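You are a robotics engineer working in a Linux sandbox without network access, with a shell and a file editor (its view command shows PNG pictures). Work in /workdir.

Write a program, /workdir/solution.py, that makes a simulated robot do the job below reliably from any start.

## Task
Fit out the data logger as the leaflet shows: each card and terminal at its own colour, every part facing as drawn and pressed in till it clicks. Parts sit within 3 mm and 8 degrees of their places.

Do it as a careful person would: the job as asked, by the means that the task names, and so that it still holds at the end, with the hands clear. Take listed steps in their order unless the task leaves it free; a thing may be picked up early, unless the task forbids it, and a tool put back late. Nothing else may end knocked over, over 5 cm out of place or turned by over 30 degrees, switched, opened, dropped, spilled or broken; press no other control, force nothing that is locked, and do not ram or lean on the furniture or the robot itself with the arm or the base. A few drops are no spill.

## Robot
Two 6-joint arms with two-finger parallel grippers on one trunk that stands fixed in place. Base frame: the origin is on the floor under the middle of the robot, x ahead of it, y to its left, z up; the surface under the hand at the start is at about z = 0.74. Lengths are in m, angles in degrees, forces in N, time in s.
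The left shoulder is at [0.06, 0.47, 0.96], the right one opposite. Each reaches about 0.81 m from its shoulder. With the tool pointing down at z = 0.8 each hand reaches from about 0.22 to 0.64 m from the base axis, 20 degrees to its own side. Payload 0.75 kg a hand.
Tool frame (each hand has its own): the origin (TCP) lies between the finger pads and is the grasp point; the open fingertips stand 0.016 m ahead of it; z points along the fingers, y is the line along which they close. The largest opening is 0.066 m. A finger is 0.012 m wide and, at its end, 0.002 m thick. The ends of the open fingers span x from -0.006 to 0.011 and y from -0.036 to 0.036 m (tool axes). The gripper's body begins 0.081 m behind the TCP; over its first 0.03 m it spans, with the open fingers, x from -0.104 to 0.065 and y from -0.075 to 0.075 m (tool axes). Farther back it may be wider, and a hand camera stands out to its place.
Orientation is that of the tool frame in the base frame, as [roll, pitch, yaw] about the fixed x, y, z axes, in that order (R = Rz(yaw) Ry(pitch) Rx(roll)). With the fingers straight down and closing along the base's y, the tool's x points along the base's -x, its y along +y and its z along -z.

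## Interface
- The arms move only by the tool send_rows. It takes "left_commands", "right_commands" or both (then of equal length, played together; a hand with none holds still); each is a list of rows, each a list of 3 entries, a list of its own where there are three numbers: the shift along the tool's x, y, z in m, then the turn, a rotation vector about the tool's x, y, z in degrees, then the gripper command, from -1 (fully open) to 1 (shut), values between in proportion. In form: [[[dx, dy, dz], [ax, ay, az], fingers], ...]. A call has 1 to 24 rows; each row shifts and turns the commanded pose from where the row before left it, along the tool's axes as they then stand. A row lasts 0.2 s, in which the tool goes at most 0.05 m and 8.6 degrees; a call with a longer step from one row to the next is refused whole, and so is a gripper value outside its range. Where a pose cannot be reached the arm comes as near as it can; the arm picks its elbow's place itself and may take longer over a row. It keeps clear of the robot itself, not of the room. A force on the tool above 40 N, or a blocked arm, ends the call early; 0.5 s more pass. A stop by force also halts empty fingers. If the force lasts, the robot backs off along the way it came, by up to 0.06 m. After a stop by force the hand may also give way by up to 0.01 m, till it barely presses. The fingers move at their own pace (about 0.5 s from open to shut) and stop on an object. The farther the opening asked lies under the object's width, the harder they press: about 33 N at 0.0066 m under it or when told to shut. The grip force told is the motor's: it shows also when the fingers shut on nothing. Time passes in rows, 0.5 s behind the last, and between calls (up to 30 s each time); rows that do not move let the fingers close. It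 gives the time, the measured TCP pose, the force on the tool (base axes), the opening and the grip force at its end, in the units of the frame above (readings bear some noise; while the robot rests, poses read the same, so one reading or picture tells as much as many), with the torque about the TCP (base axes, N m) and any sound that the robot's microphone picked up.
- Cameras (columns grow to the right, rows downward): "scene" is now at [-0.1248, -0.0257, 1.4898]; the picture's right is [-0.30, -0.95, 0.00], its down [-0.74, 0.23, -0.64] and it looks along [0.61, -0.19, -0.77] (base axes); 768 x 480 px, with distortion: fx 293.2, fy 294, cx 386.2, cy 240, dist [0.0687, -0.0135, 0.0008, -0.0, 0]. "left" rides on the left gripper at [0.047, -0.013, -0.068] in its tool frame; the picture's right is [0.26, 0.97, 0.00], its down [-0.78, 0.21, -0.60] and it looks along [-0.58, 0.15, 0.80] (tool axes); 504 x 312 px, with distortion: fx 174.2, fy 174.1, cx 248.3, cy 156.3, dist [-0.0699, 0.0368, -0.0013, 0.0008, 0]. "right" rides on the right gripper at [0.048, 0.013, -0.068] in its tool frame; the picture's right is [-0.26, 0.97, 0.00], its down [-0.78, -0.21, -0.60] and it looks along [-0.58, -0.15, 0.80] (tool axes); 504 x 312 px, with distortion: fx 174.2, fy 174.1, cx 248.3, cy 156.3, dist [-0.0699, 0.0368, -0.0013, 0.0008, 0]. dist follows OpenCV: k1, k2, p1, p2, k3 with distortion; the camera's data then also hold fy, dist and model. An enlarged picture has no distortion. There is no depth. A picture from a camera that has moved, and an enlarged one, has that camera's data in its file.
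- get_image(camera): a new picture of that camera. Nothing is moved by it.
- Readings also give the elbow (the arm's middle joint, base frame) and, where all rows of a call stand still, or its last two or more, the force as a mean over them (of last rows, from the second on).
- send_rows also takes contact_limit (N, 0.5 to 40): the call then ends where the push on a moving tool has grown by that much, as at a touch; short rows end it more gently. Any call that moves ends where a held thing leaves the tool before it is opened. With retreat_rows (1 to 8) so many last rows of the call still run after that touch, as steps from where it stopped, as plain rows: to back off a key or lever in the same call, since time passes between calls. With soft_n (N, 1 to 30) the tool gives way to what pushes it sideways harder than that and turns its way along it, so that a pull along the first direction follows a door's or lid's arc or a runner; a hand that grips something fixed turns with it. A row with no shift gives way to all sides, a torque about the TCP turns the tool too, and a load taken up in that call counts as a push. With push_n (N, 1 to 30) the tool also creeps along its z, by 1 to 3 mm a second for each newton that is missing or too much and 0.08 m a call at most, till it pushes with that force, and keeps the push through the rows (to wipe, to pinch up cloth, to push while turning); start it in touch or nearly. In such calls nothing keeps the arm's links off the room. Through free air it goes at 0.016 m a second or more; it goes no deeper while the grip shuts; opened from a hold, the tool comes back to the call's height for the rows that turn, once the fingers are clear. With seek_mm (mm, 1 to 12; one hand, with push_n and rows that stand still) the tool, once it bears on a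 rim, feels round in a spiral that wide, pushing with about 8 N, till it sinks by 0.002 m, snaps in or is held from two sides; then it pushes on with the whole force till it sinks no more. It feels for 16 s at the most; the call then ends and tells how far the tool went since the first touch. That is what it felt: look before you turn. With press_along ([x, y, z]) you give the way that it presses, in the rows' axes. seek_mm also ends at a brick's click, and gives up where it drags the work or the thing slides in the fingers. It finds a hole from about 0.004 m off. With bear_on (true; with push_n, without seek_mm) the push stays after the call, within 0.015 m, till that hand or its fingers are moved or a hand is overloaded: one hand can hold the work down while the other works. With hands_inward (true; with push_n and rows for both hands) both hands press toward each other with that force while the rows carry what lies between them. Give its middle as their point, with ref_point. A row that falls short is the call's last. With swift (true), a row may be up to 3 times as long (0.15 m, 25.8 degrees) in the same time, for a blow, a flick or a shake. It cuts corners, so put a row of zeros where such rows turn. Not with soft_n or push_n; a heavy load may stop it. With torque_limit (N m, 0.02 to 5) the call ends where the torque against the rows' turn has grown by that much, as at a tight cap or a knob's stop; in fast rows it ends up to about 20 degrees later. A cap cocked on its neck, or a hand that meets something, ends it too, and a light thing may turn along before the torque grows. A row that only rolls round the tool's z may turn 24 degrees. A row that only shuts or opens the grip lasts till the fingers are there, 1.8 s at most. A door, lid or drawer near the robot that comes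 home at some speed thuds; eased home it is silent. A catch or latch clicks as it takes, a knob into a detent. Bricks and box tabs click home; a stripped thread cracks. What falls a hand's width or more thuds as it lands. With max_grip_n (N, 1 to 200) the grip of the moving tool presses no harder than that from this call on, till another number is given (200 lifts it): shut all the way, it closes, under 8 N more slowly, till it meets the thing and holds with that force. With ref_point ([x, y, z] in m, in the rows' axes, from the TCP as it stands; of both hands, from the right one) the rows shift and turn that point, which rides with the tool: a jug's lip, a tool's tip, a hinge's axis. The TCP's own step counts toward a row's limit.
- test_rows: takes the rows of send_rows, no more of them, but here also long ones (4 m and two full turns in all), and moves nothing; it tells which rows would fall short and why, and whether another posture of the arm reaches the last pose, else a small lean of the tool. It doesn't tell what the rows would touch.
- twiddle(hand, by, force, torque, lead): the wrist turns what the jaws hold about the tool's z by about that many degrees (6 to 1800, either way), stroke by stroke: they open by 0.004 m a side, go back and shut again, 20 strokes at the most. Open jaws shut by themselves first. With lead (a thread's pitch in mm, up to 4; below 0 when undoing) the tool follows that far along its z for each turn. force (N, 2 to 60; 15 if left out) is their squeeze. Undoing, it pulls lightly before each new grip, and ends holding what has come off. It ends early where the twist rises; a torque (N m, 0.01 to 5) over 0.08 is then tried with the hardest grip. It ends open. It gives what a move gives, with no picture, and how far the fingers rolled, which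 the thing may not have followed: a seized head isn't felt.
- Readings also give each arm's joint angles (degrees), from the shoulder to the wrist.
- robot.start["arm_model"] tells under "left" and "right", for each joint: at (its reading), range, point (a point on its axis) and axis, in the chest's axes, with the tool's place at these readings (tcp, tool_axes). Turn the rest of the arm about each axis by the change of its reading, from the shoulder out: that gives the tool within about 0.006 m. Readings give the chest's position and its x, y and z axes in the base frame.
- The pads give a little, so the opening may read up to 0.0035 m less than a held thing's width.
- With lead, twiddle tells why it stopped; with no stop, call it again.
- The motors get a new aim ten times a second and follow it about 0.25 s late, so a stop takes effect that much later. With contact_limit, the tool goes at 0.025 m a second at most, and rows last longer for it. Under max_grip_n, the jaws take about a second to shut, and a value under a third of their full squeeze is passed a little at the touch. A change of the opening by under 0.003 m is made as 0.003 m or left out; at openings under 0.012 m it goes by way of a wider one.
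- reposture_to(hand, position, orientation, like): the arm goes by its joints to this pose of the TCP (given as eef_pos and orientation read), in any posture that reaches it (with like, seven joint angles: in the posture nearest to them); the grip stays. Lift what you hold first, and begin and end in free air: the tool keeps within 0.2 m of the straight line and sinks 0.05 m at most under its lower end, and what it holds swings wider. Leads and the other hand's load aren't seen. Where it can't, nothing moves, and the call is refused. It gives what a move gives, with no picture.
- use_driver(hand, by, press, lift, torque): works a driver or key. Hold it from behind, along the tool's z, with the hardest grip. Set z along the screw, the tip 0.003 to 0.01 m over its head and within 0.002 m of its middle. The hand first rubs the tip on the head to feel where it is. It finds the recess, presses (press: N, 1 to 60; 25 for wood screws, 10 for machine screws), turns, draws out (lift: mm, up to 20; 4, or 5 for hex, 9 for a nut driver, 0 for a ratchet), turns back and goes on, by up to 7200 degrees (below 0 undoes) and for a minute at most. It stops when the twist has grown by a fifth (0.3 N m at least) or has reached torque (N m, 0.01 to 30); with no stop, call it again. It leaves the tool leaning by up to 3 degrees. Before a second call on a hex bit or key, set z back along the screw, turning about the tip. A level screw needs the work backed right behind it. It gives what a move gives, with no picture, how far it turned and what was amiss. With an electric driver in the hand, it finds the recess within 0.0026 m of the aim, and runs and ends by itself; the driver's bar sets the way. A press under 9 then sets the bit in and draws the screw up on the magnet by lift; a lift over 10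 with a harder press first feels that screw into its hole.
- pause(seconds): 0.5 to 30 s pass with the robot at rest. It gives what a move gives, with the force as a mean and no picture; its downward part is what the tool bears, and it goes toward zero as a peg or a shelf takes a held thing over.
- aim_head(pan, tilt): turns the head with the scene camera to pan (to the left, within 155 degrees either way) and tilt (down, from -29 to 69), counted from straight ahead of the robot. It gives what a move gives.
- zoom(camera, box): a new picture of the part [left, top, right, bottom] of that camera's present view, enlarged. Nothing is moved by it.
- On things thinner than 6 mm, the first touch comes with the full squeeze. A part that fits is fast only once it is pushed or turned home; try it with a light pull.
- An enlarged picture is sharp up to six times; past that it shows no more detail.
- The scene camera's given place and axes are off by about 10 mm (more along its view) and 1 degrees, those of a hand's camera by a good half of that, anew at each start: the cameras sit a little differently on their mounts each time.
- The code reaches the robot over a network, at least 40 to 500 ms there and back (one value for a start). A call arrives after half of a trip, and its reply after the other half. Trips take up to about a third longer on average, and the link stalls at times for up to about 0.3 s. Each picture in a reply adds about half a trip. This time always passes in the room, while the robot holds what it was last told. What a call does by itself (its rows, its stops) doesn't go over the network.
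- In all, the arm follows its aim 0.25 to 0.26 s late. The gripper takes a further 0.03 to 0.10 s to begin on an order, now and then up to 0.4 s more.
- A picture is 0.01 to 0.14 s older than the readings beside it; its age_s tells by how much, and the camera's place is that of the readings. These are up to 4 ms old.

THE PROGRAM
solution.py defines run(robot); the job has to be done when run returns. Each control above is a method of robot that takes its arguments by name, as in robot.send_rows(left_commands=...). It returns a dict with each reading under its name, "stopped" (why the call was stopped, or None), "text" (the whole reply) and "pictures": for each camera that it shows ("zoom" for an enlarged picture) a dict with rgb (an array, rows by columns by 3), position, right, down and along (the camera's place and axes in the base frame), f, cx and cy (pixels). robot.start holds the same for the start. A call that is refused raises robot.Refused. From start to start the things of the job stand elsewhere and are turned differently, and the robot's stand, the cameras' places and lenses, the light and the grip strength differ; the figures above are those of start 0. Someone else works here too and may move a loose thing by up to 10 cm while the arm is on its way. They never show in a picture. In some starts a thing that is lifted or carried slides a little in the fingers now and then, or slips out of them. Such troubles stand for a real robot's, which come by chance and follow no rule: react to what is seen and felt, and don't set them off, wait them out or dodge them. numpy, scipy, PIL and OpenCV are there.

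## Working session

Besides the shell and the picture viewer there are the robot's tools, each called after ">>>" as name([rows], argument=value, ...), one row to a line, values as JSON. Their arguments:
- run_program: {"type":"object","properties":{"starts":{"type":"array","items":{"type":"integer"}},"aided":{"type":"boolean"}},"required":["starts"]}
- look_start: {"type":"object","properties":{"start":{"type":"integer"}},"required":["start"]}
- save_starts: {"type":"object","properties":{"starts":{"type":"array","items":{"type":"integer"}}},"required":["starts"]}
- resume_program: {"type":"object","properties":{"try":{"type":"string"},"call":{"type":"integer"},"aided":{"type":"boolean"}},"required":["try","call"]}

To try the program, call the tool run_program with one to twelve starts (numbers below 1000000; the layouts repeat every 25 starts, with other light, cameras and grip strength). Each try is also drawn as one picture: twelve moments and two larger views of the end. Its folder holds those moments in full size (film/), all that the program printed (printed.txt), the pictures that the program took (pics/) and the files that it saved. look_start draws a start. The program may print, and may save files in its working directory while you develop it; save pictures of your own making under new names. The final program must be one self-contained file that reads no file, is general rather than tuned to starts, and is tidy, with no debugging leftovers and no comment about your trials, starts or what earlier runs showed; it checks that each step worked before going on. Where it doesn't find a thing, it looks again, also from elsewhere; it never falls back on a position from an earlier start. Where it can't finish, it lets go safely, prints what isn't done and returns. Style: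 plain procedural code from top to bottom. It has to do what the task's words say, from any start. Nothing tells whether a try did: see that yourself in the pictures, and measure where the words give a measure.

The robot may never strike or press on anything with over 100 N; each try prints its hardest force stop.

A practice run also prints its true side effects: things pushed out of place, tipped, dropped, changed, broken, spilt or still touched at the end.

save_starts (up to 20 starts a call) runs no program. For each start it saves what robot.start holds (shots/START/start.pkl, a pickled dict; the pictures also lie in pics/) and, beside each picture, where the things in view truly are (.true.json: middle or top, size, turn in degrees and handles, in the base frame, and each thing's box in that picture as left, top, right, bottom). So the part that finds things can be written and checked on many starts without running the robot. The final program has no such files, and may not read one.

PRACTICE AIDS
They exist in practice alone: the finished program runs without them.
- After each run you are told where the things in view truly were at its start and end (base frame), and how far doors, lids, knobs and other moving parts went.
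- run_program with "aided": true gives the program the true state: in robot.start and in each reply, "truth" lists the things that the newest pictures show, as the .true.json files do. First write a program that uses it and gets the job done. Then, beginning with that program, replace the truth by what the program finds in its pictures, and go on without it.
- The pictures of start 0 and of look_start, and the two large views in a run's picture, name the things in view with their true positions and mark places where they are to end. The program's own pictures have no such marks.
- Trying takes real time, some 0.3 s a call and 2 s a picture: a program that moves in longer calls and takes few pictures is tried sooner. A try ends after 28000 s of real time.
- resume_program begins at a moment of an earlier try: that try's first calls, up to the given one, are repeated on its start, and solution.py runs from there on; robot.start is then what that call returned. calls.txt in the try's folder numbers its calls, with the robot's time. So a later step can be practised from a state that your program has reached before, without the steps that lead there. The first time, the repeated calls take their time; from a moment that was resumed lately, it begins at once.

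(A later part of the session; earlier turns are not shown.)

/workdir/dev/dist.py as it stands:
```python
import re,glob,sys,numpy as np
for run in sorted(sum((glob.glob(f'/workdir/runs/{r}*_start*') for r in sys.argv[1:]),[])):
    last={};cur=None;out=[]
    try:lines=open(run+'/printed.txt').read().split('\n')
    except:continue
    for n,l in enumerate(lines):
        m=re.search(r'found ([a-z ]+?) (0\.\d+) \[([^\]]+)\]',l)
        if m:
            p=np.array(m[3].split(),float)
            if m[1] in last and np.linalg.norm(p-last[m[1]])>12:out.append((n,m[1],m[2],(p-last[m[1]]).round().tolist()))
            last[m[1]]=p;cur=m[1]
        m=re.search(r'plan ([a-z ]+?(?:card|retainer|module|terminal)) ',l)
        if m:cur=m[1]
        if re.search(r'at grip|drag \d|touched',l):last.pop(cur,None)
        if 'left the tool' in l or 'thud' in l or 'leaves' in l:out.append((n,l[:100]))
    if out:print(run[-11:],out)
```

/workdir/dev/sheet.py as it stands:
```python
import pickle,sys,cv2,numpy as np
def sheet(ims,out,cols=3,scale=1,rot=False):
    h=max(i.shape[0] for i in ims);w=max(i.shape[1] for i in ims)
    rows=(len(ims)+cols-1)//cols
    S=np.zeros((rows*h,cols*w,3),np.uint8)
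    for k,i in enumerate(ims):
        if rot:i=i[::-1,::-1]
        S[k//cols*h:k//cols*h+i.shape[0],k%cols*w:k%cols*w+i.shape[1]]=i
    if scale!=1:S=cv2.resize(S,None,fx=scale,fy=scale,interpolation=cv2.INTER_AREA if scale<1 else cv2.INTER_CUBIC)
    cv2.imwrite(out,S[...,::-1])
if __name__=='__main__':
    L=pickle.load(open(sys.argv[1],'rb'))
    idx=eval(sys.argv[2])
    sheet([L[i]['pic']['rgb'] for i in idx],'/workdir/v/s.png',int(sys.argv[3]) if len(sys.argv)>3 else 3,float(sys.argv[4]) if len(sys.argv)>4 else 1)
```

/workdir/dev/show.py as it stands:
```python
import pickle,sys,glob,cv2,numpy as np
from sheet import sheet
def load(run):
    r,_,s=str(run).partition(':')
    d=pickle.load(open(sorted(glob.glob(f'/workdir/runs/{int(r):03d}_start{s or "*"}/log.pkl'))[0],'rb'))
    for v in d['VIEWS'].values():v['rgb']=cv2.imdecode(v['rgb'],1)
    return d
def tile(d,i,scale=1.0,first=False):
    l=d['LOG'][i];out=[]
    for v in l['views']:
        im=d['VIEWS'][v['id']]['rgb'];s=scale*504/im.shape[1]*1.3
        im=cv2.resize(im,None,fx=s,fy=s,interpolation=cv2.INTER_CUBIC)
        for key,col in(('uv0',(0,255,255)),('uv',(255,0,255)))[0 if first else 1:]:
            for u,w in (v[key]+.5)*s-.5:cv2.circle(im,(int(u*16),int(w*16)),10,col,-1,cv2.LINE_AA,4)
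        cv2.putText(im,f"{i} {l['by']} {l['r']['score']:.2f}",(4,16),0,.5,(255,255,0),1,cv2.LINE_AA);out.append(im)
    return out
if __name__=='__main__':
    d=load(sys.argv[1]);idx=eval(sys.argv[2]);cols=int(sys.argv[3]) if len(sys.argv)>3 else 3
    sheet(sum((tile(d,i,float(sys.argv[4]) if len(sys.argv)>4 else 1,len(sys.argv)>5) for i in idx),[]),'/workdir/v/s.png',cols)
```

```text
                                                                                                                                                                                                                                                                                                                                                                                                                                                                                                                                                                                                                                                                                                                                                                                                                                                                                                                                                                                                                                                                                                                                                                                                                                                                                                                                                                                                                                                                                                                                                                                                                                                                                                                                                                                                                                                                                                                                                                                                                                                                                        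                                                                                                                                                                                                                                                                                                                                                                                                                                                              .
cpu 167 pictures 194 calls 1108 not done []

start 50: the program ran to its end; ended at 1600 s after 1287 calls; force stops 0; side effects: none; picture: runs/047_start50/film.png
truly, at the start (base frame, m): power card middle [0.543, 0.137, 0.785], turned -90.0 degrees; processor card middle [0.543, 0.217, 0.785], turned -90.0 degrees; input card middle [0.543, 0.097, 0.785], turned -90.0 degrees; memory card middle [0.543, 0.177, 0.785], turned -90.0 degrees; card retainer middle [0.563, -0.31, 0.753], turned -121.0 degrees; radio module middle [0.524, -0.189, 0.76], turned 52.0 degrees; two way terminal middle [0.266, -0.13, 0.746], turned -87.0 degrees; three way terminal middle [0.428, -0.148, 0.754], turned 142.0 degrees; four way terminal middle [0.443, -0.279, 0.754], turned 50.0 degrees; logger chassis middle [0.543, -0.045, 0.793], turned -90.0 degrees; logger assembly jig middle [0.535, -0.045, 0.755], turned -90.0 degrees; yellow bench cloth middle [0.738, 0.645, 0.764], its own corners [[0.802, 0.673, 0.742], [0.807, 0.585, 0.761], [0.679, 0.571, 0.754], [0.803, 0.756, 0.741]], 17% lying open; red work t-shirt middle [0.527, -0.512, 0.784], its own corners (two of the hem, then the upper outer ends) [[0.433, -0.52, 0.743], [0.537, -0.494, 0.742], [0.446, -0.637, 0.752], [0.459, -0.453, 0.741]], the middle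 of its top edge [0.636, -0.544, 0.744], 12% lying open
truly, at the end (base frame, m): power card middle [0.564, 0.016, 0.807], turned -90.0 degrees; processor card middle [0.564, -0.012, 0.807], turned -90.0 degrees; input card middle [0.564, -0.04, 0.807], turned -90.0 degrees; memory card middle [0.564, -0.067, 0.807], turned -90.0 degrees; card retainer middle [0.588, -0.025, 0.836], turned 90.0 degrees; radio module middle [0.572, -0.121, 0.795], turned -90.0 degrees; two way terminal middle [0.494, 0.017, 0.782], turned -90.0 degrees; three way terminal middle [0.494, -0.027, 0.782], turned -90.0 degrees; four way terminal middle [0.494, -0.079, 0.782], turned -90.0 degrees; red work t-shirt middle [0.527, -0.512, 0.784], its own corners (two of the hem, then the upper outer ends) [[0.433, -0.52, 0.743], [0.537, -0.494, 0.742], [0.446, -0.637, 0.752], [0.459, -0.453, 0.741]], the middle of its top edge [0.636, -0.544, 0.744], 12% lying open
                                                                                                                                                                                                                                                                                                                                                                                                                                                                                                                                                                                                                                                                                                                                                                                                                                                                                                                                                                                                                                                                                                                                                                                                                                                                                                                                                                                                                                                                                           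                                                                                                                                                                                                                                                                                                                                                                                                                                                                                                                                                                                                                                                                                                                                                                                                                                                                                                                                                                                                                                                           .
cpu 166 pictures 213 calls 1287 not done []

start 51: the program ran to its end; ended at 1523 s after 985 calls; force stops 0; side effects: none; picture: runs/047_start51/film.png
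truly, at the start (base frame, m): power card middle [0.543, 0.187, 0.785], turned -90.0 degrees; processor card middle [0.543, 0.267, 0.785], turned -90.0 degrees; input card middle [0.543, 0.147, 0.785], turned -90.0 degrees; memory card middle [0.543, 0.227, 0.785], turned -90.0 degrees; card retainer middle [0.652, -0.186, 0.753], turned -77.0 degrees; radio module middle [0.645, -0.318, 0.752], turned -79.0 degrees; two way terminal middle [0.435, -0.209, 0.754], turned -17.0 degrees; three way terminal middle [0.455, -0.064, 0.754], turned -84.0 degrees; four way terminal middle [0.438, -0.272, 0.754], turned 99.0 degrees; logger chassis middle [0.543, 0.005, 0.793], turned -90.0 degrees; logger assembly jig middle [0.535, 0.005, 0.755], turned -90.0 degrees; red work t-shirt middle [0.527, -0.462, 0.784], its own corners (two of the hem, then the upper outer ends) [[0.433, -0.47, 0.743], [0.537, -0.444, 0.742], [0.446, -0.587, 0.752], [0.459, -0.403, 0.741]], the middle of its top edge [0.636, -0.494, 0.744], 12% lying open
truly, at the end (base frame, m): power card middle [0.565, 0.066, 0.807], turned -90.0 degrees; processor card middle [0.565, 0.038, 0.807], turned -90.0 degrees; input card middle [0.565, 0.011, 0.808], turned -90.0 degrees; memory card middle [0.564, -0.018, 0.807], turned -90.0 degrees; card retainer middle [0.588, 0.024, 0.836], turned -90.0 degrees; radio module middle [0.572, -0.072, 0.795], turned -90.0 degrees; two way terminal middle [0.494, 0.066, 0.782], turned -90.0 degrees; three way terminal middle [0.494, 0.022, 0.782], turned -90.0 degrees; four way terminal middle [0.494, -0.03, 0.782], turned -90.0 degrees; red work t-shirt middle [0.527, -0.462, 0.784], its own corners (two of the hem, then the upper outer ends) [[0.433,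 -0.47, 0.743], [0.537, -0.444, 0.742], [0.446, -0.587, 0.752], [0.459, -0.403, 0.741]], the middle of its top edge [0.636, -0.494, 0.744], 12% lying open
                                                                                                                                                                                                                                                                                                                                                                                                                                                                                                                                                                                                                                                                                                                                                                                                                                                                                                                                                                                                                                                                                                                                                                                                                                                                                                                                                                                                                                                                                                                                                                                                                                                                                                                                                                                                                                                                                                                                                                                                                                                                                                                                                                                                                                                                                                                                     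                                                                                                                                                                                                                  .
cpu 156 pictures 167 calls 985 not done []

start 52: the program ran to its end; ended at 1549 s after 1099 calls; force stops 0; side effects: none; picture: runs/047_start52/film.png
truly, at the start (base frame, m): power card middle [0.543, 0.187, 0.785], turned -90.0 degrees; processor card middle [0.543, 0.267, 0.785], turned -90.0 degrees; input card middle [0.543, 0.147, 0.785], turned -90.0 degrees; memory card middle [0.543, 0.227, 0.785], turned -90.0 degrees; card retainer middle [0.643, -0.235, 0.753], turned 178.0 degrees; radio module middle [0.435, 0.116, 0.76], turned -34.0 degrees; two way terminal middle [0.456, -0.119, 0.754], turned -101.0 degrees; three way terminal middle [0.421, -0.092, 0.754], turned 76.0 degrees; four way terminal middle [0.458, -0.236, 0.754], turned -73.0 degrees; logger chassis middle [0.543, 0.005, 0.793], turned -90.0 degrees; red work t-shirt middle [0.527, -0.462, 0.784], its own corners (two of the hem, then the upper outer ends) [[0.433, -0.47, 0.743], [0.537, -0.444, 0.742], [0.446, -0.587, 0.752], [0.459, -0.403, 0.741]], the middle of its top edge [0.636, -0.494, 0.744], 12% lying open; logger assembly jig middle [0.535, 0.005, 0.755], turned -90.0 degrees
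truly, at the end (base frame, m): power card middle [0.565, 0.065, 0.808], turned -90.0 degrees; processor card middle [0.565, 0.037, 0.807], turned -90.0 degrees; input card middle [0.565, 0.009, 0.807], turned -90.0 degrees; memory card middle [0.565, -0.019, 0.807], turned -90.0 degrees; card retainer middle [0.589, 0.024, 0.836], turned -90.0 degrees; radio module middle [0.573, -0.072, 0.795], turned -90.0 degrees; two way terminal middle [0.495, 0.066, 0.782], turned -90.0 degrees; three way terminal middle [0.495, 0.022, 0.782], turned -90.0 degrees; four way terminal middle [0.495, -0.03, 0.782], turned -90.0 degrees; red work t-shirt middle [0.527, -0.462, 0.784], its own corners (two of the hem, then the upper outer ends) [[0.433, -0.47, 0.743], [0.537, -0.444, 0.742], [0.446, -0.587, 0.752], [0.459, -0.403, 0.741]], the middle of its top edge [0.636, -0.494, 0.744], 12% lying open
                                                                                                                                                                                                                                                                                                                                                                                                                                                                                                                                                                                                                                                                                                                                                                                                                                                                                                                                                                                                                                                                                                                                                                                                                                                                                                                                                                                                                                                                                                                                                      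                                                                                                                                                                                                                                                                                                                                                                                                                                                                                                                                                                                                                                                                                                                                                                                                                                                                                                                                                                                                .
cpu 156 pictures 185 calls 1099 not done []

start 55: the program ran to its end; ended at 810 s after 584 calls; force stops 0; side effects: none; picture: runs/047_start55/film.png
truly, at the start (base frame, m): power card middle [0.543, 0.137, 0.785], turned -90.0 degrees; processor card middle [0.543, 0.217, 0.785], turned -90.0 degrees; input card middle [0.543, 0.097, 0.785], turned -90.0 degrees; memory card middle [0.543, 0.177, 0.785], turned -90.0 degrees; card retainer middle [0.666, -0.269, 0.75], turned 100.0 degrees; radio module middle [0.52, -0.282, 0.76], turned 178.0 degrees; two way terminal middle [0.398, -0.217, 0.747], turned -39.0 degrees; three way terminal middle [0.436, -0.146, 0.754], turned 179.0 degrees; four way terminal middle [0.34, -0.211, 0.746], turned 88.0 degrees; logger chassis middle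 [0.543, -0.045, 0.793], turned -90.0 degrees; red work t-shirt middle [0.527, -0.512, 0.784], its own corners (two of the hem, then the upper outer ends) [[0.433, -0.52, 0.743], [0.537, -0.494, 0.742], [0.446, -0.637, 0.752], [0.459, -0.453, 0.741]], the middle of its top edge [0.636, -0.544, 0.744], 12% lying open; logger assembly jig middle [0.535, -0.045, 0.755], turned -90.0 degrees; yellow bench cloth middle [0.738, 0.645, 0.764], its own corners [[0.802, 0.673, 0.742], [0.807, 0.585, 0.761], [0.679, 0.571, 0.754], [0.803, 0.756, 0.741]], 17% lying open
truly, at the end (base frame, m): power card middle [0.563, 0.017, 0.807], turned -90.0 degrees; processor card middle [0.563, -0.012, 0.807], turned -90.0 degrees; input card middle [0.563, -0.039, 0.807], turned -90.0 degrees; memory card middle [0.563, -0.067, 0.807], turned -90.0 degrees; card retainer middle [0.752, -0.25, 0.745], turned 90.0 degrees; radio module middle [0.52, -0.282, 0.76], turned 178.0 degrees; two way terminal middle [0.398, -0.217, 0.747], turned -39.0 degrees; three way terminal middle [0.436, -0.146, 0.754], turned 179.0 degrees; four way terminal middle [0.34, -0.211, 0.746], turned 88.0 degrees; red work t-shirt middle [0.527, -0.512, 0.784], its own corners (two of the hem, then the upper outer ends) [[0.433, -0.52, 0.743], [0.537, -0.494, 0.742], [0.446, -0.637, 0.752], [0.459, -0.453, 0.741]], the middle of its top edge [0.636, -0.544, 0.744], 12% lying open
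                                                                                                                                                                                                                                                                                                                                                                                                                                                                                                                                                                                                                                                                                                                                                                                                                                                                                                                                                                                                                                                                                                                                                                                                                                                                                                                                                                                                                                                                                                                                                                                                                                                                                                                                                                                                                                                                                                                                                                                                                                                                                                                                                                                                                                                                                                                                                                                                                                                         .
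cpu 184 pictures 114 calls 584 not done ['card retainer', 'radio module', 'two way terminal', 'three way terminal', 'four way terminal']

start 56: the program ran to its end; ended at 1412 s after 1154 calls; force stops 0; side effects: none; picture: runs/047_start56/film.png
truly, at the start (base frame, m): power card middle [0.543, 0.187, 0.785], turned -90.0 degrees; processor card middle [0.543, 0.267, 0.785], turned -90.0 degrees; input card middle [0.543, 0.147, 0.785], turned -90.0 degrees; memory card middle [0.543, 0.227, 0.785], turned -90.0 degrees; card retainer middle [0.632, -0.267, 0.753], turned -12.0 degrees; radio module middle [0.416, 0.094, 0.76], turned -81.0 degrees; two way terminal middle [0.456, -0.129, 0.754], turned -94.0 degrees; three way terminal middle [0.427, -0.078, 0.754], turned 66.0 degrees; four way terminal middle [0.511, -0.242, 0.754], turned 18.0 degrees; logger chassis middle [0.543, 0.005, 0.793], turned -90.0 degrees; logger assembly jig middle [0.535, 0.005, 0.755], turned -90.0 degrees
truly, at the end (base frame, m): power card middle [0.565, 0.065, 0.807], turned -90.0 degrees; processor card middle [0.565, 0.037, 0.807], turned -90.0 degrees; input card middle [0.565, 0.01, 0.808], turned -90.0 degrees; memory card middle [0.565, -0.018, 0.807], turned -90.0 degrees; card retainer middle [0.589, 0.024, 0.836], turned 90.0 degrees; radio module middle [0.573, -0.072, 0.795], turned -90.0 degrees; two way terminal middle [0.495, 0.066, 0.782], turned -90.0 degrees; three way terminal middle [0.495, 0.022, 0.782], turned -90.0 degrees; four way terminal middle [0.495, -0.03, 0.782], turned -90.0 degrees; red work t-shirt middle [0.527, -0.462, 0.784], its own corners (two of the hem, then the upper outer ends) [[0.433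, -0.47, 0.743], [0.537, -0.444, 0.742], [0.446, -0.587, 0.752], [0.459, -0.403, 0.741]], the middle of its top edge [0.636, -0.494, 0.744], 12% lying open
                                                                                                                                                                                                                                                                                                                                                                                                                                                                                                                                                                                                                                                                                                                                                                                                                                                                                                                                                                                                                                                                                                                                                                                                                                                                                                                                                                                                                                                                                                                                                                                                                                                                                                                                                                                                                                                                                                                                                                                                                                                                                                                                                                                                                                                                                                                                    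                                                                                                                                                                                                                  .
cpu 184 pictures 208 calls 1154 not done []

start 57: the program ran to its end; ended at 1760 s after 1460 calls; force stops 0; side effects: none; picture: runs/047_start57/film.png
truly, at the start (base frame, m): power card middle [0.543, 0.087, 0.785], turned -90.0 degrees; processor card middle [0.543, 0.167, 0.785], turned -90.0 degrees; input card middle [0.543, 0.047, 0.785], turned -90.0 degrees; memory card middle [0.543, 0.127, 0.785], turned -90.0 degrees; card retainer middle [0.535, -0.362, 0.753], turned 88.0 degrees; radio module middle [0.565, -0.238, 0.76], turned 56.0 degrees; two way terminal middle [0.449, -0.347, 0.754], turned 19.0 degrees; three way terminal middle [0.505, -0.264, 0.754], turned -70.0 degrees; four way terminal middle [0.404, -0.391, 0.751], turned 68.0 degrees; red work t-shirt middle [0.527, -0.562, 0.784], its own corners (two of the hem, then the upper outer ends) [[0.433, -0.57, 0.743], [0.537, -0.544, 0.742], [0.446, -0.687, 0.752], [0.459, -0.503, 0.741]], the middle of its top edge [0.636, -0.594, 0.744], 12% lying open; yellow bench cloth middle [0.738, 0.595, 0.764], its own corners [[0.802, 0.623, 0.742], [0.807, 0.535, 0.761], [0.679, 0.521, 0.754], [0.803, 0.706, 0.741]], 17% lying open; logger chassis middle [0.543, -0.095, 0.793], turned -90.0 degrees; logger assembly jig middle [0.535, -0.095, 0.755], turned -90.0 degrees
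truly, at the end (base frame, m): power card middle [0.564, -0.033, 0.807], turned -90.0 degrees; processor card middle [0.564, -0.06, 0.807], turned -90.0 degrees; input card middle [0.564, -0.089, 0.807], turned -90.0 degrees; memory card middle [0.564, -0.116, 0.808], turned -90.0 degrees; card retainer middle [0.588, -0.074, 0.836], turned -90.0 degrees; radio module middle [0.572, -0.17, 0.795], turned -90.0 degrees; two way terminal middle [0.494, -0.032, 0.782], turned -90.0 degrees; three way terminal middle [0.494, -0.076, 0.782], turned -90.0 degrees; four way terminal middle [0.494, -0.128, 0.782], turned -90.0 degrees; red work t-shirt middle [0.527, -0.562, 0.784], its own corners (two of the hem, then the upper outer ends) [[0.433, -0.57, 0.743], [0.537, -0.544, 0.742], [0.446, -0.687, 0.752], [0.459, -0.503, 0.741]], the middle of its top edge [0.636, -0.594, 0.744], 12% lying open
                                                                                                                                                                                                                                                                                                                                                                                                                                                                                                                                                                                                                                                                                                                                                                                                                                                                                                                                                                                                                                                                                                                                                                                                                                                                                                                                                                                                                                                                                                                                                 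                                                                                                                                                                                                                                                                                                                                                                                                                                                                                                                                                                                                                                                                                                                                                                                                                                                                                                                                                                                                     .
cpu 249 pictures 266 calls 1460 not done []

start 58: the program ran to its end; ended at 1468 s after 1064 calls; force stops 0; side effects: none; picture: runs/047_start58/film.png
truly, at the start (base frame, m): power card middle [0.543, 0.137, 0.785], turned -90.0 degrees; processor card middle [0.543, 0.217, 0.785], turned -90.0 degrees; input card middle [0.543, 0.097, 0.785], turned -90.0 degrees; memory card middle [0.543, 0.177, 0.785], turned -90.0 degrees; card retainer middle [0.585, -0.195, 0.753], turned 164.0 degrees; radio module middle [0.67, -0.278, 0.752], turned 45.0 degrees; two way terminal middle [0.515, -0.291, 0.754], turned -13.0 degrees; three way terminal middle [0.365, -0.165, 0.746], turned -106.0 degrees; four way terminal middle [0.398, -0.309, 0.75], turned -21.0 degrees; red work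 t-shirt middle [0.527, -0.512, 0.784], its own corners (two of the hem, then the upper outer ends) [[0.433, -0.52, 0.743], [0.537, -0.494, 0.742], [0.446, -0.637, 0.752], [0.459, -0.453, 0.741]], the middle of its top edge [0.636, -0.544, 0.744], 12% lying open; logger chassis middle [0.543, -0.045, 0.793], turned -90.0 degrees; logger assembly jig middle [0.535, -0.045, 0.755], turned -90.0 degrees
truly, at the end (base frame, m): power card middle [0.564, 0.016, 0.807], turned -90.0 degrees; processor card middle [0.564, -0.012, 0.807], turned -90.0 degrees; input card middle [0.564, -0.039, 0.807], turned -90.0 degrees; memory card middle [0.564, -0.068, 0.807], turned -90.0 degrees; card retainer middle [0.588, -0.026, 0.836], turned -90.0 degrees; radio module middle [0.572, -0.122, 0.795], turned -90.0 degrees; two way terminal middle [0.494, 0.016, 0.782], turned -90.0 degrees; three way terminal middle [0.494, -0.028, 0.782], turned -90.0 degrees; four way terminal middle [0.494, -0.08, 0.782], turned -90.0 degrees; red work t-shirt middle [0.527, -0.512, 0.784], its own corners (two of the hem, then the upper outer ends) [[0.433, -0.52, 0.743], [0.537, -0.494, 0.742], [0.446, -0.637, 0.752], [0.459, -0.453, 0.741]], the middle of its top edge [0.636, -0.544, 0.744], 12% lying open
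                                                                                                                                                                                                                                                                                                                                                                                                                                                                                                                                                                                                                                                                                                                                                                                                                                                                                                                                                                                                                                                                                                                                                                                                                                                                                                                                                                                                                                                                                                                                                                                                                                                                                                                                                                                                                                                                                                                                                                                                                                                                                                                                                                                                                                                                                                                                                                                                                                                                                                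                                                      .
cpu 171 pictures 188 calls 1064 not done []

start 59: the program ran to its end; ended at 1377 s after 1058 calls; force stops 0; side effects: none; picture: runs/047_start59/film.png
truly, at the start (base frame, m): power card middle [0.543, 0.187, 0.785], turned -90.0 degrees; processor card middle [0.543, 0.267, 0.785], turned -90.0 degrees; input card middle [0.543, 0.147, 0.785], turned -90.0 degrees; memory card middle [0.543, 0.227, 0.785], turned -90.0 degrees; card retainer middle [0.603, -0.265, 0.753], turned 104.0 degrees; radio module middle [0.513, -0.185, 0.76], turned -43.0 degrees; two way terminal middle [0.367, -0.264, 0.746], turned 80.0 degrees; three way terminal middle [0.431, -0.152, 0.754], turned 144.0 degrees; four way terminal middle [0.456, -0.275, 0.754], turned -22.0 degrees; logger chassis middle [0.543, 0.005, 0.793], turned -90.0 degrees; logger assembly jig middle [0.535, 0.005, 0.755], turned -90.0 degrees; red work t-shirt middle [0.527, -0.462, 0.784], its own corners (two of the hem, then the upper outer ends) [[0.434, -0.47, 0.743], [0.537, -0.444, 0.742], [0.446, -0.587, 0.752], [0.459, -0.403, 0.741]], the middle of its top edge [0.636, -0.493, 0.744], 12% lying open
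truly, at the end (base frame, m): power card middle [0.564, 0.067, 0.807], turned -90.0 degrees; processor card middle [0.564, 0.039, 0.807], turned -90.0 degrees; input card middle [0.564, 0.011, 0.807], turned -90.0 degrees; memory card middle [0.564, -0.017, 0.807], turned -90.0 degrees; card retainer middle [0.588, 0.025, 0.836], turned 90.0 degrees; radio module middle [0.572, -0.071, 0.795], turned -90.0 degrees; two way terminal middle [0.494, 0.067, 0.782], turned -90.0 degrees; three way terminal middle [0.494, 0.023, 0.782], turned -90.0 degrees; four way terminal middle [0.494, -0.029, 0.782], turned -90.0 degrees; red work t-shirt middle [0.527, -0.462, 0.784], its own corners (two of the hem, then the upper outer ends) [[0.434, -0.47, 0.743], [0.537, -0.444, 0.742], [0.446, -0.587, 0.752], [0.459, -0.403, 0.741]], the middle of its top edge [0.636, -0.493, 0.744], 12% lying open
                                                                                                                                                                                                                                                                                                                                                                                                                                                                                                                                                                                                                                                                                                                                                                                                                                                                                                                                                                                                                                                                                                                                                                                                                                                                                                                                                                                                                                                                                                                                                      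                                                                                                                                                                                                                                                                                                                                                                                                                                                                                                                                                                                                                                                                                                                                                                                                                                                                                                                                                                                                .
cpu 161 pictures 176 calls 1058 not done []

start 60: the program ran to its end; ended at 1792 s after 1121 calls; force stops 0; side effects: none; picture: runs/047_start60/film.png
truly, at the start (base frame, m): power card middle [0.543, 0.187, 0.785], turned -90.0 degrees; processor card middle [0.543, 0.267, 0.785], turned -90.0 degrees; input card middle [0.543, 0.147, 0.785], turned -90.0 degrees; memory card middle [0.543, 0.227, 0.785], turned -90.0 degrees; card retainer middle [0.528, -0.284, 0.753], turned -102.0 degrees; radio module middle [0.436, 0.091, 0.76], turned 88.0 degrees; two way terminal middle [0.427, -0.245, 0.754], turned 66.0 degrees; three way terminal middle [0.501, -0.124, 0.754], turned -64.0 degrees; four way terminal middle [0.467, -0.282, 0.754], turned -23.0 degrees; logger chassis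 middle [0.543, 0.005, 0.793], turned -90.0 degrees; logger assembly jig middle [0.535, 0.005, 0.755], turned -90.0 degrees
truly, at the end (base frame, m): power card middle [0.564, 0.066, 0.807], turned -90.0 degrees; processor card middle [0.564, 0.038, 0.807], turned -90.0 degrees; input card middle [0.564, 0.01, 0.807], turned -90.0 degrees; memory card middle [0.564, -0.018, 0.807], turned -90.0 degrees; card retainer middle [0.588, 0.024, 0.836], turned -90.0 degrees; radio module middle [0.572, -0.072, 0.795], turned -90.0 degrees; two way terminal middle [0.494, 0.066, 0.782], turned -90.0 degrees; three way terminal middle [0.494, 0.022, 0.782], turned -90.0 degrees; four way terminal middle [0.494, -0.03, 0.782], turned -90.0 degrees; red work t-shirt middle [0.527, -0.462, 0.784], its own corners (two of the hem, then the upper outer ends) [[0.433, -0.47, 0.743], [0.537, -0.444, 0.742], [0.446, -0.587, 0.752], [0.459, -0.403, 0.741]], the middle of its top edge [0.636, -0.494, 0.744], 12% lying open
                                                                                                                                                                                                                                                                                                                                                                                                                                                                                                                                                                                                                                                                                                                                                                                                                                                                                                                                                                                                                                                                                                                                                                                                                                                                                                                                                                                                                           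                                                                                                                                                                                                                                                                                                                                                                                                                                                                                                                                                                                                                                                                                                                                                                                                                                                                                                                                                                                                                                                                                                                           .
cpu 191 pictures 198 calls 1121 not done []
```

```bash
cd /workdir; awk '/== card ret/{p=1} p' runs/047_start55/printed.txt | cut -c1-170 | grep -vE 'twins|^ *\.?$' | head -120; grep -n "found card ret" runs/047_start55/printed.txt | head -3
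```

```text
== card retainer
-- call 501 cpu 90
 [186] [187]  scores card retainer [0.67]
  found card retainer 0.67 [ 660.7 -258.7  749.7] [ -21.    2. -168.] False inf
  drag? cost inf
  drag 0.9 [ 650. -194.  758.] [-108.  -19.    0.] [ 0.5   0.   -0.87]
  travel right [  28.   55.   56.  -17.   44. -140.] lift [0. 0. 0. 0.] short 0.0
 [189]  seen [-8.9 -6.4 -7.7 -0.1 -0.8 -6.9] [0.21] 0.15
  travel right [ -5. -19. 115.   3.  84.  -4.] lift [0. 0. 0. 0.] short 0.0
-- call 510 cpu 94
 [190] [191]  scores card retainer [0.01]
  scores card retainer [0.76 0.76 0.51 0.4  0.52 0.49 0.4  0.41 0.29]
  found card retainer 0.78 [ 725.1 -232.4  763.3] [   0.    1. -179.] False inf
  drag? cost inf
  plan card retainer inf inf (0, 0) home
-- call 515 cpu 126
 [215] [216]  scores card retainer [0.69]
  found card retainer 0.69 [ 721.6 -231.8  766.3] [  -0.    5. -176.] False inf
  travel right [20. 20. 92.  0. 48.  8.] lift [0. 0. 0. 0.] short 0.0
  scores card retainer [0.42]
  scores card retainer [0.62 0.52 0.6  0.35]
  found card retainer 0.68 [ 723.9 -245.5  756.9] [   1.   -2. -180.] False inf
  travel right [ -5. -19. 115.   3.  84.  -4.] lift [0. 0. 0. 0.] short 0.0
  drag? cost inf
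  plan card retainer inf inf (0, 0) home
== card retainer
-- call 524 cpu 137
 [232] [233]  scores card retainer [0.62]
  found card retainer 0.62 [ 723.8 -232.8  764.5] [  -0.    2. -178.] False inf
  drag? cost inf
  drag 3.4 [ 721. -167.  771.] [-140.   -5.    0.] [ 0.87  0.   -0.5 ]
  travel right [ 30.  63.  51. -68.  28.  85.] lift [  0.   0. -11.   8.] short 0.0
 [235]  seen [ 1.5 -1.3 -4.6 -1.   6.5  0.1] [0.56] 0.35
    sink [ 2.2 24.2] [-2.2  0.  24.2] [ 0.1  0.2 -0.2] [-6.1 -4.4  3.4] [-0.  -0.5 -0.9  0.3 -0.1 -0.7]
    sink [ 2.5 17.4] [-2.3  1.1 17.4] [-0.1  0.5  0.4] [-6.7 -3.2  3.3] [-0.1 -0.3 -1.3  0.   0.2 -0.3]
    sink [ 0.8 12.1] [-0.2  0.8 12.1] [-0.1  0.4  0.2] [-6.4 -3.3  4. ] [-0.1 -0.4 -0.9 -0.4  0.1  0.2]
    sink [1.2 6.3] [ 1.2 -0.1  6.3] [-0.1  0.3 -0. ] [-6.1 -3.3  3.7] [-0.  -0.7 -0.4 -0.4 -0.   0.3]
    sink [1.6 4.3] [ 1.5 -0.5  4.3] [ 0.1  0.1 -0.3] [-2.4 -1.6  2.1] [ 0.  -0.6 -0.2 -0.5 -0.3  0.3]
    sink [1.4 3. ] [ 1.2 -0.7  3. ] [ 0.1  0.  -0.3] [-1.4 -0.1  2.9] [ 0.1 -0.4 -0.4  0.  -0.  -0.4]
    sink [0.7 0.9] [ 0.6 -0.3  0.9] [-0.2  0.3 -0.1] [-2.7 -2.1  2.6] [ 0.2 -0.5 -0.3 -0.4  0.   0.3]
    sink [0.3 0.5] [-0.   0.3  0.5] [-0.1  0.4 -0.1] [1.4 1.1 1.2] [ 0.2 -0.4 -0.4 -0.5  0.1  0.4]
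    sink [ 0.5 16.1] [ 0.1  0.5 16.1] [-0.2  0.2 -0.1] [0.1 0.6 2.8] [-0.  -0.3 -0.3 -0.5 -0.2  0.4]
    sink [ 0.7 11.7] [-0.7 -0.1 11.7] [-0.3  0.4 -0. ] [-2.2  0.   1.6] [-0.  -0.4 -0.4 -0.5 -0.3  0.6]
    sink [0.9 8.8] [-0.8  0.3  8.8] [ 0.3  0.2 -0.3] [-2.1 -1.   2.3] [-0.1 -0.3 -0.6  0.  -0.3 -0.6]
    sink [2.  2.9] [-2.  -0.5  2.9] [-0.2  0.6 -0.1] [-5.8 -3.   4.5] [-0.1 -0.4 -0.9 -0.2 -0.4 -0.3]
    sink [1.  2.7] [-1.   0.3  2.7] [-0.4  0.4  0.1] [-7.7 -3.5  4. ] [-0.2 -0.4 -0.8 -0.5 -0.5  0.3]
    sink [0.9 0.4] [-0.1  0.8  0.4] [-0.1  0.2  0. ] [-5.3 -2.7  3.6] [-0.2 -0.6 -0.6 -0.2 -0.5 -0. ]
    sink [1.2 0.8] [0.2 1.1 0.8] [ 0.1 -0.   0.1] [-2.3 -0.8  1.9] [-0.2 -0.5 -0.7  0.3 -0.2 -0.6]
    sink [1. 1.] [0.9 0.4 1. ] [ 0.2 -0.1 -0. ] [2.9 1.1 1.1] [-0.2 -0.6 -0.6  0.6  0.  -1. ]
    sink [ 0.2 -0.9] [-0.1 -0.2 -0.9] [-0.3  0.5  0.2] [-6.9 -3.7  4. ] [ 0.  -0.6 -0.6 -0.7  0.2  0.6]
    tow 20.0 [-16.   -8.8  -8.6] [ 9.7  4.1 -1.8]
    tow 30.0 [-24.9 -10.1  -8.5] [ 8.4  3.2 -2.3]
    tow 40.0 [-34.1 -11.2  -8.4] [ 8.8  4.1 -1.5]
    tow 50.0 [-44.6 -11.4  -8.8] [ 9.3  3.6 -1.2]
    tow 60.0 [-54.  -11.9  -8.1] [ 7.7  2.2 -1.5]
    tow 70.0 [-64.1 -12.   -8.5] [ 9.   2.2 -1. ]
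    tow 80.0 [-72.2 -13.2  -6.1] [ 9.2  3.2 -0.5]
    tow 90.0 [-88.1  -1.   -4.8] [4.7 3.  0. ]
    tow 100.0 [-97.5  -2.9  -4.3] [ 5.5  2.4 -0.6]
    tow 110.0 [-107.    -3.9   -4.6] [4.8 3.2 0.6]
    tow 120.0 [-117.4   -3.9   -4.3] [4.6 3.8 0. ]
    tow 130.0 [-126.8   -4.1   -4.4] [4.  2.7 1.1]
    tow 140.0 [-136.6   -4.5   -4.4] [5.6 3.3 0. ]
  glid 30 [ 2.   0.4 31.1] [ 0.5 -0.3 -0.4] 92.0
  travel right [ -5. -19. 115.   3.  84.  -4.] lift [ 0.  0. -5.  0.] short 0.0
-- call 568 cpu 140
 [236] [237]  scores card retainer [0.08]
  scores card retainer [0.77 0.76 0.49 0.5  0.48 0.43 0.47 0.41 0.32]
  found card retainer 0.77 [ 724.9 -232.5  763.5] [   0.    0. -179.] False inf
  drag? cost inf
  plan card retainer inf inf (0, 0) home
-- call 573 cpu 173
 [261] [262]  scores card retainer [0.69]
  found card retainer 0.69 [ 721.8 -231.9  766.2] [  -0.    4. -176.] False inf
  travel right [20. 20. 92.  0. 48.  8.] lift [0. 0. 0. 0.] short 0.0
  scores card retainer [0.47]
  scores card retainer [0.63 0.5  0.68 0.47]
  found card retainer 0.77 [ 741.1 -242.9  742.2] [-3. -0. -2.] False inf
  travel right [ -5. -19. 115.   3.  84.  -4.] lift [0. 0. 0. 0.] short 0.0
  drag? cost inf
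  plan card retainer inf inf (0, 0) home
Not done: card retainer, radio module, two way terminal, three way terminal, four way terminal
cpu 184 pictures 114 calls 584 not done ['card retainer', 'radio module', 'two way terminal', 'three way terminal', 'four way terminal']
21:  found card retainer 0.67 [ 659.5 -258.3  750.3] [ -21.    2. -168.] False inf
536:  found card retainer 0.67 [ 660.7 -258.7  749.7] [ -21.    2. -168.] False inf
545:  found card retainer 0.78 [ 725.1 -232.4  763.3] [   0.    1. -179.] False inf
```

View /workdir/runs/047_start55/film.png

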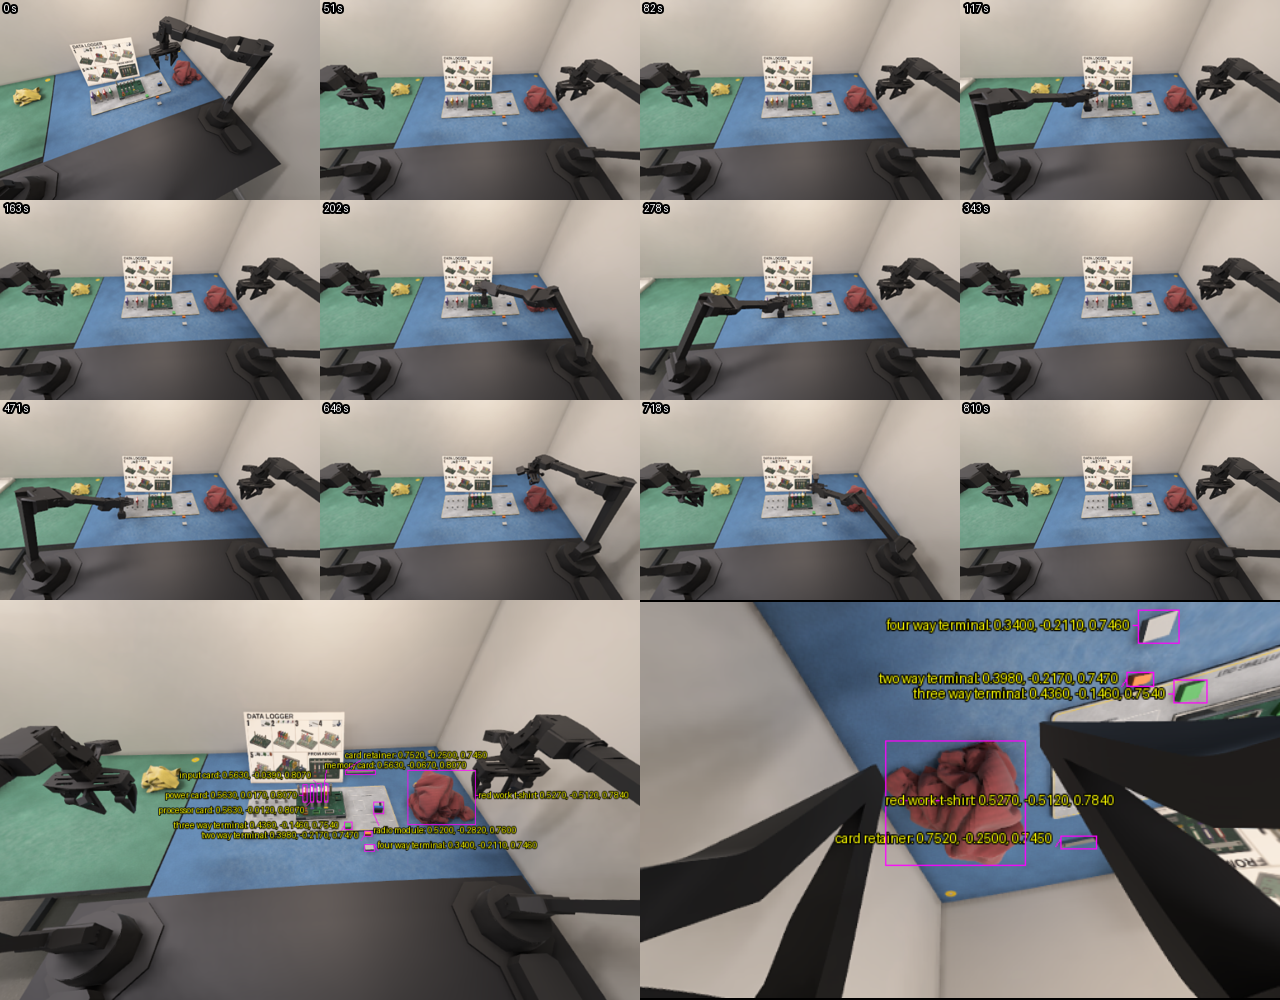

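```bash
cd /workdir; python3 - <<'EOF'
import json,glob
seen=set()
for f in sorted(glob.glob('shots/*/pics/*.true.json')+glob.glob('shots/*/*.true.json')):
    d=json.load(open(f))
    things=d if isinstance(d,list) else d.get('things',d)
    ch=[t for t in things if 'chassis' in t['name']]
    for t in things:
        if 'leaflet' in t['name'] and ch:
            k=(f.split('/')[1])
            if k in seen: continue
            seen.add(k); print(k,{a:b for a,b in t.items() if a not in('name','box')}, ch[0].get('middle'))
names=set()
for f in sorted(glob.glob('shots/*/pics/*.true.json')+glob.glob('shots/*/*.true.json')):
    d=json.load(open(f)); things=d if isinstance(d,list) else d.get('things',d)
    names|={t['name'] for t in things}
print(names)
EOF
cat dev/pl.py
```

```text
113 {'centre': [0.788, -0.117, 0.873], 'size': [0.42, 0.193, 0.265], 'yaw': -89.0, 'tilt': 0, 'foot_top_z': [0.74, 1.005]} None
{'processor card', 'four way terminal', 'card retainer', 'yellow bench cloth', 'input card', 'power card', 'two way terminal', 'three way terminal', 'logger chassis', 'data logger leaflet', 'logger assembly jig', 'red work t-shirt', 'radio module', 'memory card'}
import sys,pickle,time,numpy as np
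sys.path.insert(0,'/workdir/dev');sys.path.insert(0,'/workdir')
from show import load
from solution import *
def restore(d,call):
    arms,world,greys,lenses,parts=pickle.loads(d['MARKS'][call])
    ARMS.update(arms);WORLD.update(world);GREYS.update(greys)
    for p,q in zip(PARTS,parts):p.update(q)
def options(part,n=8):
    maps=height_maps(part);t=time.time()
    C=np.array([grip_costs(part,maps,part['T'],spare_for(s),s) for s in SKEWS]);print('time',round(time.time()-t,1))
    seen=set()
    for k in np.argsort(C.ravel())[:3000]:
        s,c=divmod(k,C.shape[1]);side,g=divmod(c,len(part['grips']));hand=list(SIDE)[side]
        if not np.isfinite(C[s,c]) or len(seen)>=n:break
        G=part['grips'][g];tool=skewed(part['T']@G,SKEWS[s]);key=(tuple(apply(G,TIP).round()),abs(SKEWS[s][0]),abs(SKEWS[s][1]),abs(SKEWS[s][2]))
        if key in seen:continue
        seen.add(key);q=joints_for(hand,tool)
        print('  ',round(C[s,c],1),hand,g,SKEWS[s],'tips',apply(inv(WORLD['chassis'])@tool,TIP).round(),'along',tool[:3,2].round(2),'closing',tool[:3,1].round(2),'xup',tool[2,0].round(2),'q',q.round(),'room',np.round(room(maps,hand,q[None],14+spare_for(SKEWS[s])),1).ravel())
if __name__=='__main__':
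    R=PARTS[4]
    for run,call,i in (('031:20',438,217),('028:5',499,269)):
        d=load(run);restore(d,call);R['T']=d['LOG'][i]['r']['T'];print(run);options(R);plan(R,[])
        C=WORLD['chassis'];y=apply(inv(C),middle_of(R))[1]
        for x in (118.5,122,130):
            R['T']=C@shift(x,y,-8);print('flat at',x);options(R,3)
```

```bash
cd /workdir; python3 - <<'EOF'
import json,glob
seen=set()
for f in sorted(glob.glob('shots/*/pics/*.true.json')+glob.glob('shots/*/*.true.json')):
    d=json.load(open(f))
    things=d if isinstance(d,list) else d.get('things',d)
    ch=[t for t in things if 'chassis' in t['name']]
    for t in things:
        if any(w in t['name'] for w in('shirt','cloth','leaflet')):
            k=(t['name'],tuple(t.get('size',[])))
            if k in seen: continue
            seen.add(k); print(f.split('/')[1],t['name'],{a:b for a,b in t.items() if a in('centre','size','yaw','foot_top_z')}, ch and ch[0].get('centre'))
EOF
grep -h "leaflet middle" -o -r runs/*/*.txt 2>/dev/null | head -2; ls runs/047_start55; python3 dev/dist.py 047
```

```text
0 red work t-shirt {'centre': [0.527, -0.512, 0.784]} [0.543, -0.045, 0.793]
0 yellow bench cloth {'centre': [0.738, 0.645, 0.764]} [0.543, -0.045, 0.793]
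113 data logger leaflet {'centre': [0.788, -0.117, 0.873], 'size': [0.42, 0.193, 0.265], 'yaw': -89.0, 'foot_top_z': [0.74, 1.005]} [0.543, -0.045, 0.793]
calls.txt
film
film.png
log.pkl
pics
printed.txt
solution.py
047_start48 [(472, '  stop left [ 0.7  0.  -0.4] [ 0.  -1.8 -0.1 -0.2 -0.2  0.2] stopped in row 9 (left hand): the held '), (635, '  jump stop right [38. 47. 66. 51. 56. -6.] [-1.7 -2.2  4.1  6.3 -3.9  2.1] [-6.3 -4.3  0.1] stopped')]
047_start50 [(1152, 'three way terminal', '0.8', [43.0, 71.0, 0.0])]
047_start51 [(908, 'four way terminal', '0.66', [75.0, 16.0, 0.0])]
047_start55 [(553, 'card retainer', '0.68', [2.0, -14.0, -9.0]), (560, 'card retainer', '0.62', [-0.0, 13.0, 8.0]), (609, 'card retainer', '0.77', [19.0, -11.0, -24.0])]
047_start56 [(774, 'two way terminal', '0.53', [161.0, 210.0, 26.0]), (784, 'two way terminal', '0.75', [-161.0, -210.0, -26.0])]
047_start57 [(994, 'four way terminal', '0.78', [6.0, -7.0, -9.0]), (1028, '  jump stop right [ 42.  33. 115.  97.  31.  45.] [  1.9   2.    7.1  41.2 -11.3 -40.8] [-2.2 -1.5 -')]
047_start58 [(1060, '  stop right [-0.4  0.   1.8] [-0.4 -0.1 -0.4  0.4  0.3 -0.6] stopped in row 1 (right hand): the hel')]
047_start59 [(544, 'radio module', '0.76', [51.0, -32.0, 0.0])]
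047_start60 [(477, '  stop left [-0.1  0.   0.4] [-0.  -2.6 -0.  -1.6 -0.   1.8] stopped in row 7 (left hand): the held '), (1149, 'four way terminal', '0.72', [32.0, 63.0, -0.0])]
```

```bash
cd /workdir/dev; python3 show.py 047:55 "[191,235]" 2 1.3 2>&1 | tail -3; python3 - <<'EOF'
from show import load
d=load('047:55')
print([(i,v['camera'],v['call']) for i,v in d['VIEWS'].items() if v['call']>500])
EOF
```

```text
[(84, 'scene', 502), (85, 'scene', 503), (86, 'right', 507), (87, 'right', 508), (88, 'scene', 511), (89, 'scene', 512), (90, 'scene', 513), (91, 'scene', 514), (92, 'scene', 515), (93, 'scene', 516), (94, 'scene', 517), (95, 'right', 520), (96, 'right', 521), (97, 'right', 522), (98, 'right', 523), (99, 'scene', 525), (100, 'scene', 526), (101, 'right', 531), (102, 'right', 532), (103, 'scene', 569), (104, 'scene', 570), (105, 'scene', 571), (106, 'scene', 572), (107, 'scene', 573), (108, 'scene', 574), (109, 'scene', 575), (110, 'right', 578), (111, 'right', 579), (112, 'right', 580), (113, 'right', 581)]
```

```bash
cd /workdir/dev; python3 - <<'EOF'
from show import load
from sheet import sheet
import cv2
d=load('047:55')
sheet([cv2.resize(d['VIEWS'][i]['rgb'],(768,480)) for i in (85,90,96,102)],'/workdir/v/s.png',2)
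EOF
cd ..; for k in 48:472 58:1060 60:477; do s=${k%:*}; n=${k#*:}; echo "== $s"; sed -n "$((n-14)),$((n+12))p" runs/047_start$s/printed.txt | cut -c1-150 | grep -vE 'sink|twins|travel'; done
```

```text
== 48
  at grip [-0.2  0.2  0.2] [0.3 0.1 0.2]
  gripped 13.0 of 14
  stop left [ 0.7  0.  -0.4] [ 0.  -1.8 -0.1 -0.2 -0.2  0.2] stopped in row 9 (left hand): the held thing left the tool; the commanded pose is now the
  glid 30 [ 1.7 -1.6 33.6] [-0.5 -0.4 -0. ] 111.0
  glid 35 [ 1.4 -0.8 37.8] [-0.4 -0.5  0. ] 111.0
-- call 450 cpu 84
 [153] [154]  scores card retainer [0.7  0.7  0.63 0.55]
  found card retainer 0.7 [320.1   2.3 745.2] [-0.  1. -1.] False inf
  drag? cost 0.0
  plan card retainer 10.6 2.9 (0, 0) home
    left tips [ 0. 40.  5.] closing [ 1.  0. -0.] along [-0.03 -0.74 -0.67] [ 0.   -0.74 -0.67] x up -0.74
  hidden [0.   0.   0.04] [False False False]
== 58
  at grip [-0.8  0.1 -0.7] [0.2 0.2 0.3]
  gripped 29.0 of 30.0
  glid 30 [ 1.5  2.  31.9] [ 0.4 -0.3  0.2] 83.0
 [388]  held [-0.1  0.1 -0.2  0.6 -0.8 -0.8] 0.59
 [389] [390]  held [-0.1 -0.  -0.2  1.9 -0.9 -0.6] 0.63
 [391] [392]  held [ 0.5 -0.   0.9 -0.9  3.4  0.9] 0.57
 [393] [394]  held [ 0.5  0.1  0.9 -1.7  3.4  0.6] 0.58
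 [395] [396]  held [ 0.5  0.1  0.9 -1.6  3.5  0.7] 0.58
  misfit [ 1.7 28.1] [-2.5 -1.7 -1.4]
  stop right [-0.4  0.   1.8] [-0.4 -0.1 -0.4  0.4  0.3 -0.6] stopped in row 1 (right hand): the held thing left the tool; the commanded pose is now t
  down [ 3.1 11.5] [0.3 5.6 6.8]
  glid 35 [ 1.4  3.2 37.9] [ 0.8 -0.2  0.1] 102.0
-- call 998 cpu 152
 [397] [398]  scores four way terminal [0.04 0.05 0.01 0.02 0.   0.   0.05 0.06 0.04 0.04 0.02 0.06 0.72 0.02]
  found four way terminal 0.72 [ 342.3 -245.9  751.8] [  0.  -0. 119.] False 33.6
  plan four way terminal 0.2 0.1 (0, 0) home
== 60
  hidden [0.   0.   0.42] [False False False]
 [175]  seen [ 6.4 -1.5  2.4 -0.2  0.3  0.7] [0.87] 0.85
  at grip [ 0.6 -0.2 -0.5] [ 0.3  0.2 -0. ]
  gripped 13.2 of 14
  stop left [-0.1  0.   0.4] [-0.  -2.6 -0.  -1.6 -0.   1.8] stopped in row 7 (left hand): the held thing left the tool; the commanded pose is now the
  glid 30 [ 1.1 -1.3 27.2] [-0.4 -0.2 -0. ] 113.0
  glid 35 [ 1.4 -0.6 36.6] [-0.2 -0.3 -0. ] 113.0
-- call 457 cpu 85
 [176] [177]  scores card retainer [0.73 0.72 0.42 0.6  0.26]
  found card retainer 0.73 [317.7  -8.3 745.7] [  0.   0. 178.] False inf
  drag? cost 0.0
  plan card retainer 6.4 2.8 (0, 0) home
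    left tips [  0. -54.   5.] closing [1. 0. 0.] along [-0.02 -0.75 -0.67] [-0.01 -0.74 -0.67] x up 0.75
  hidden [0.   0.   0.39] [False False False]
```

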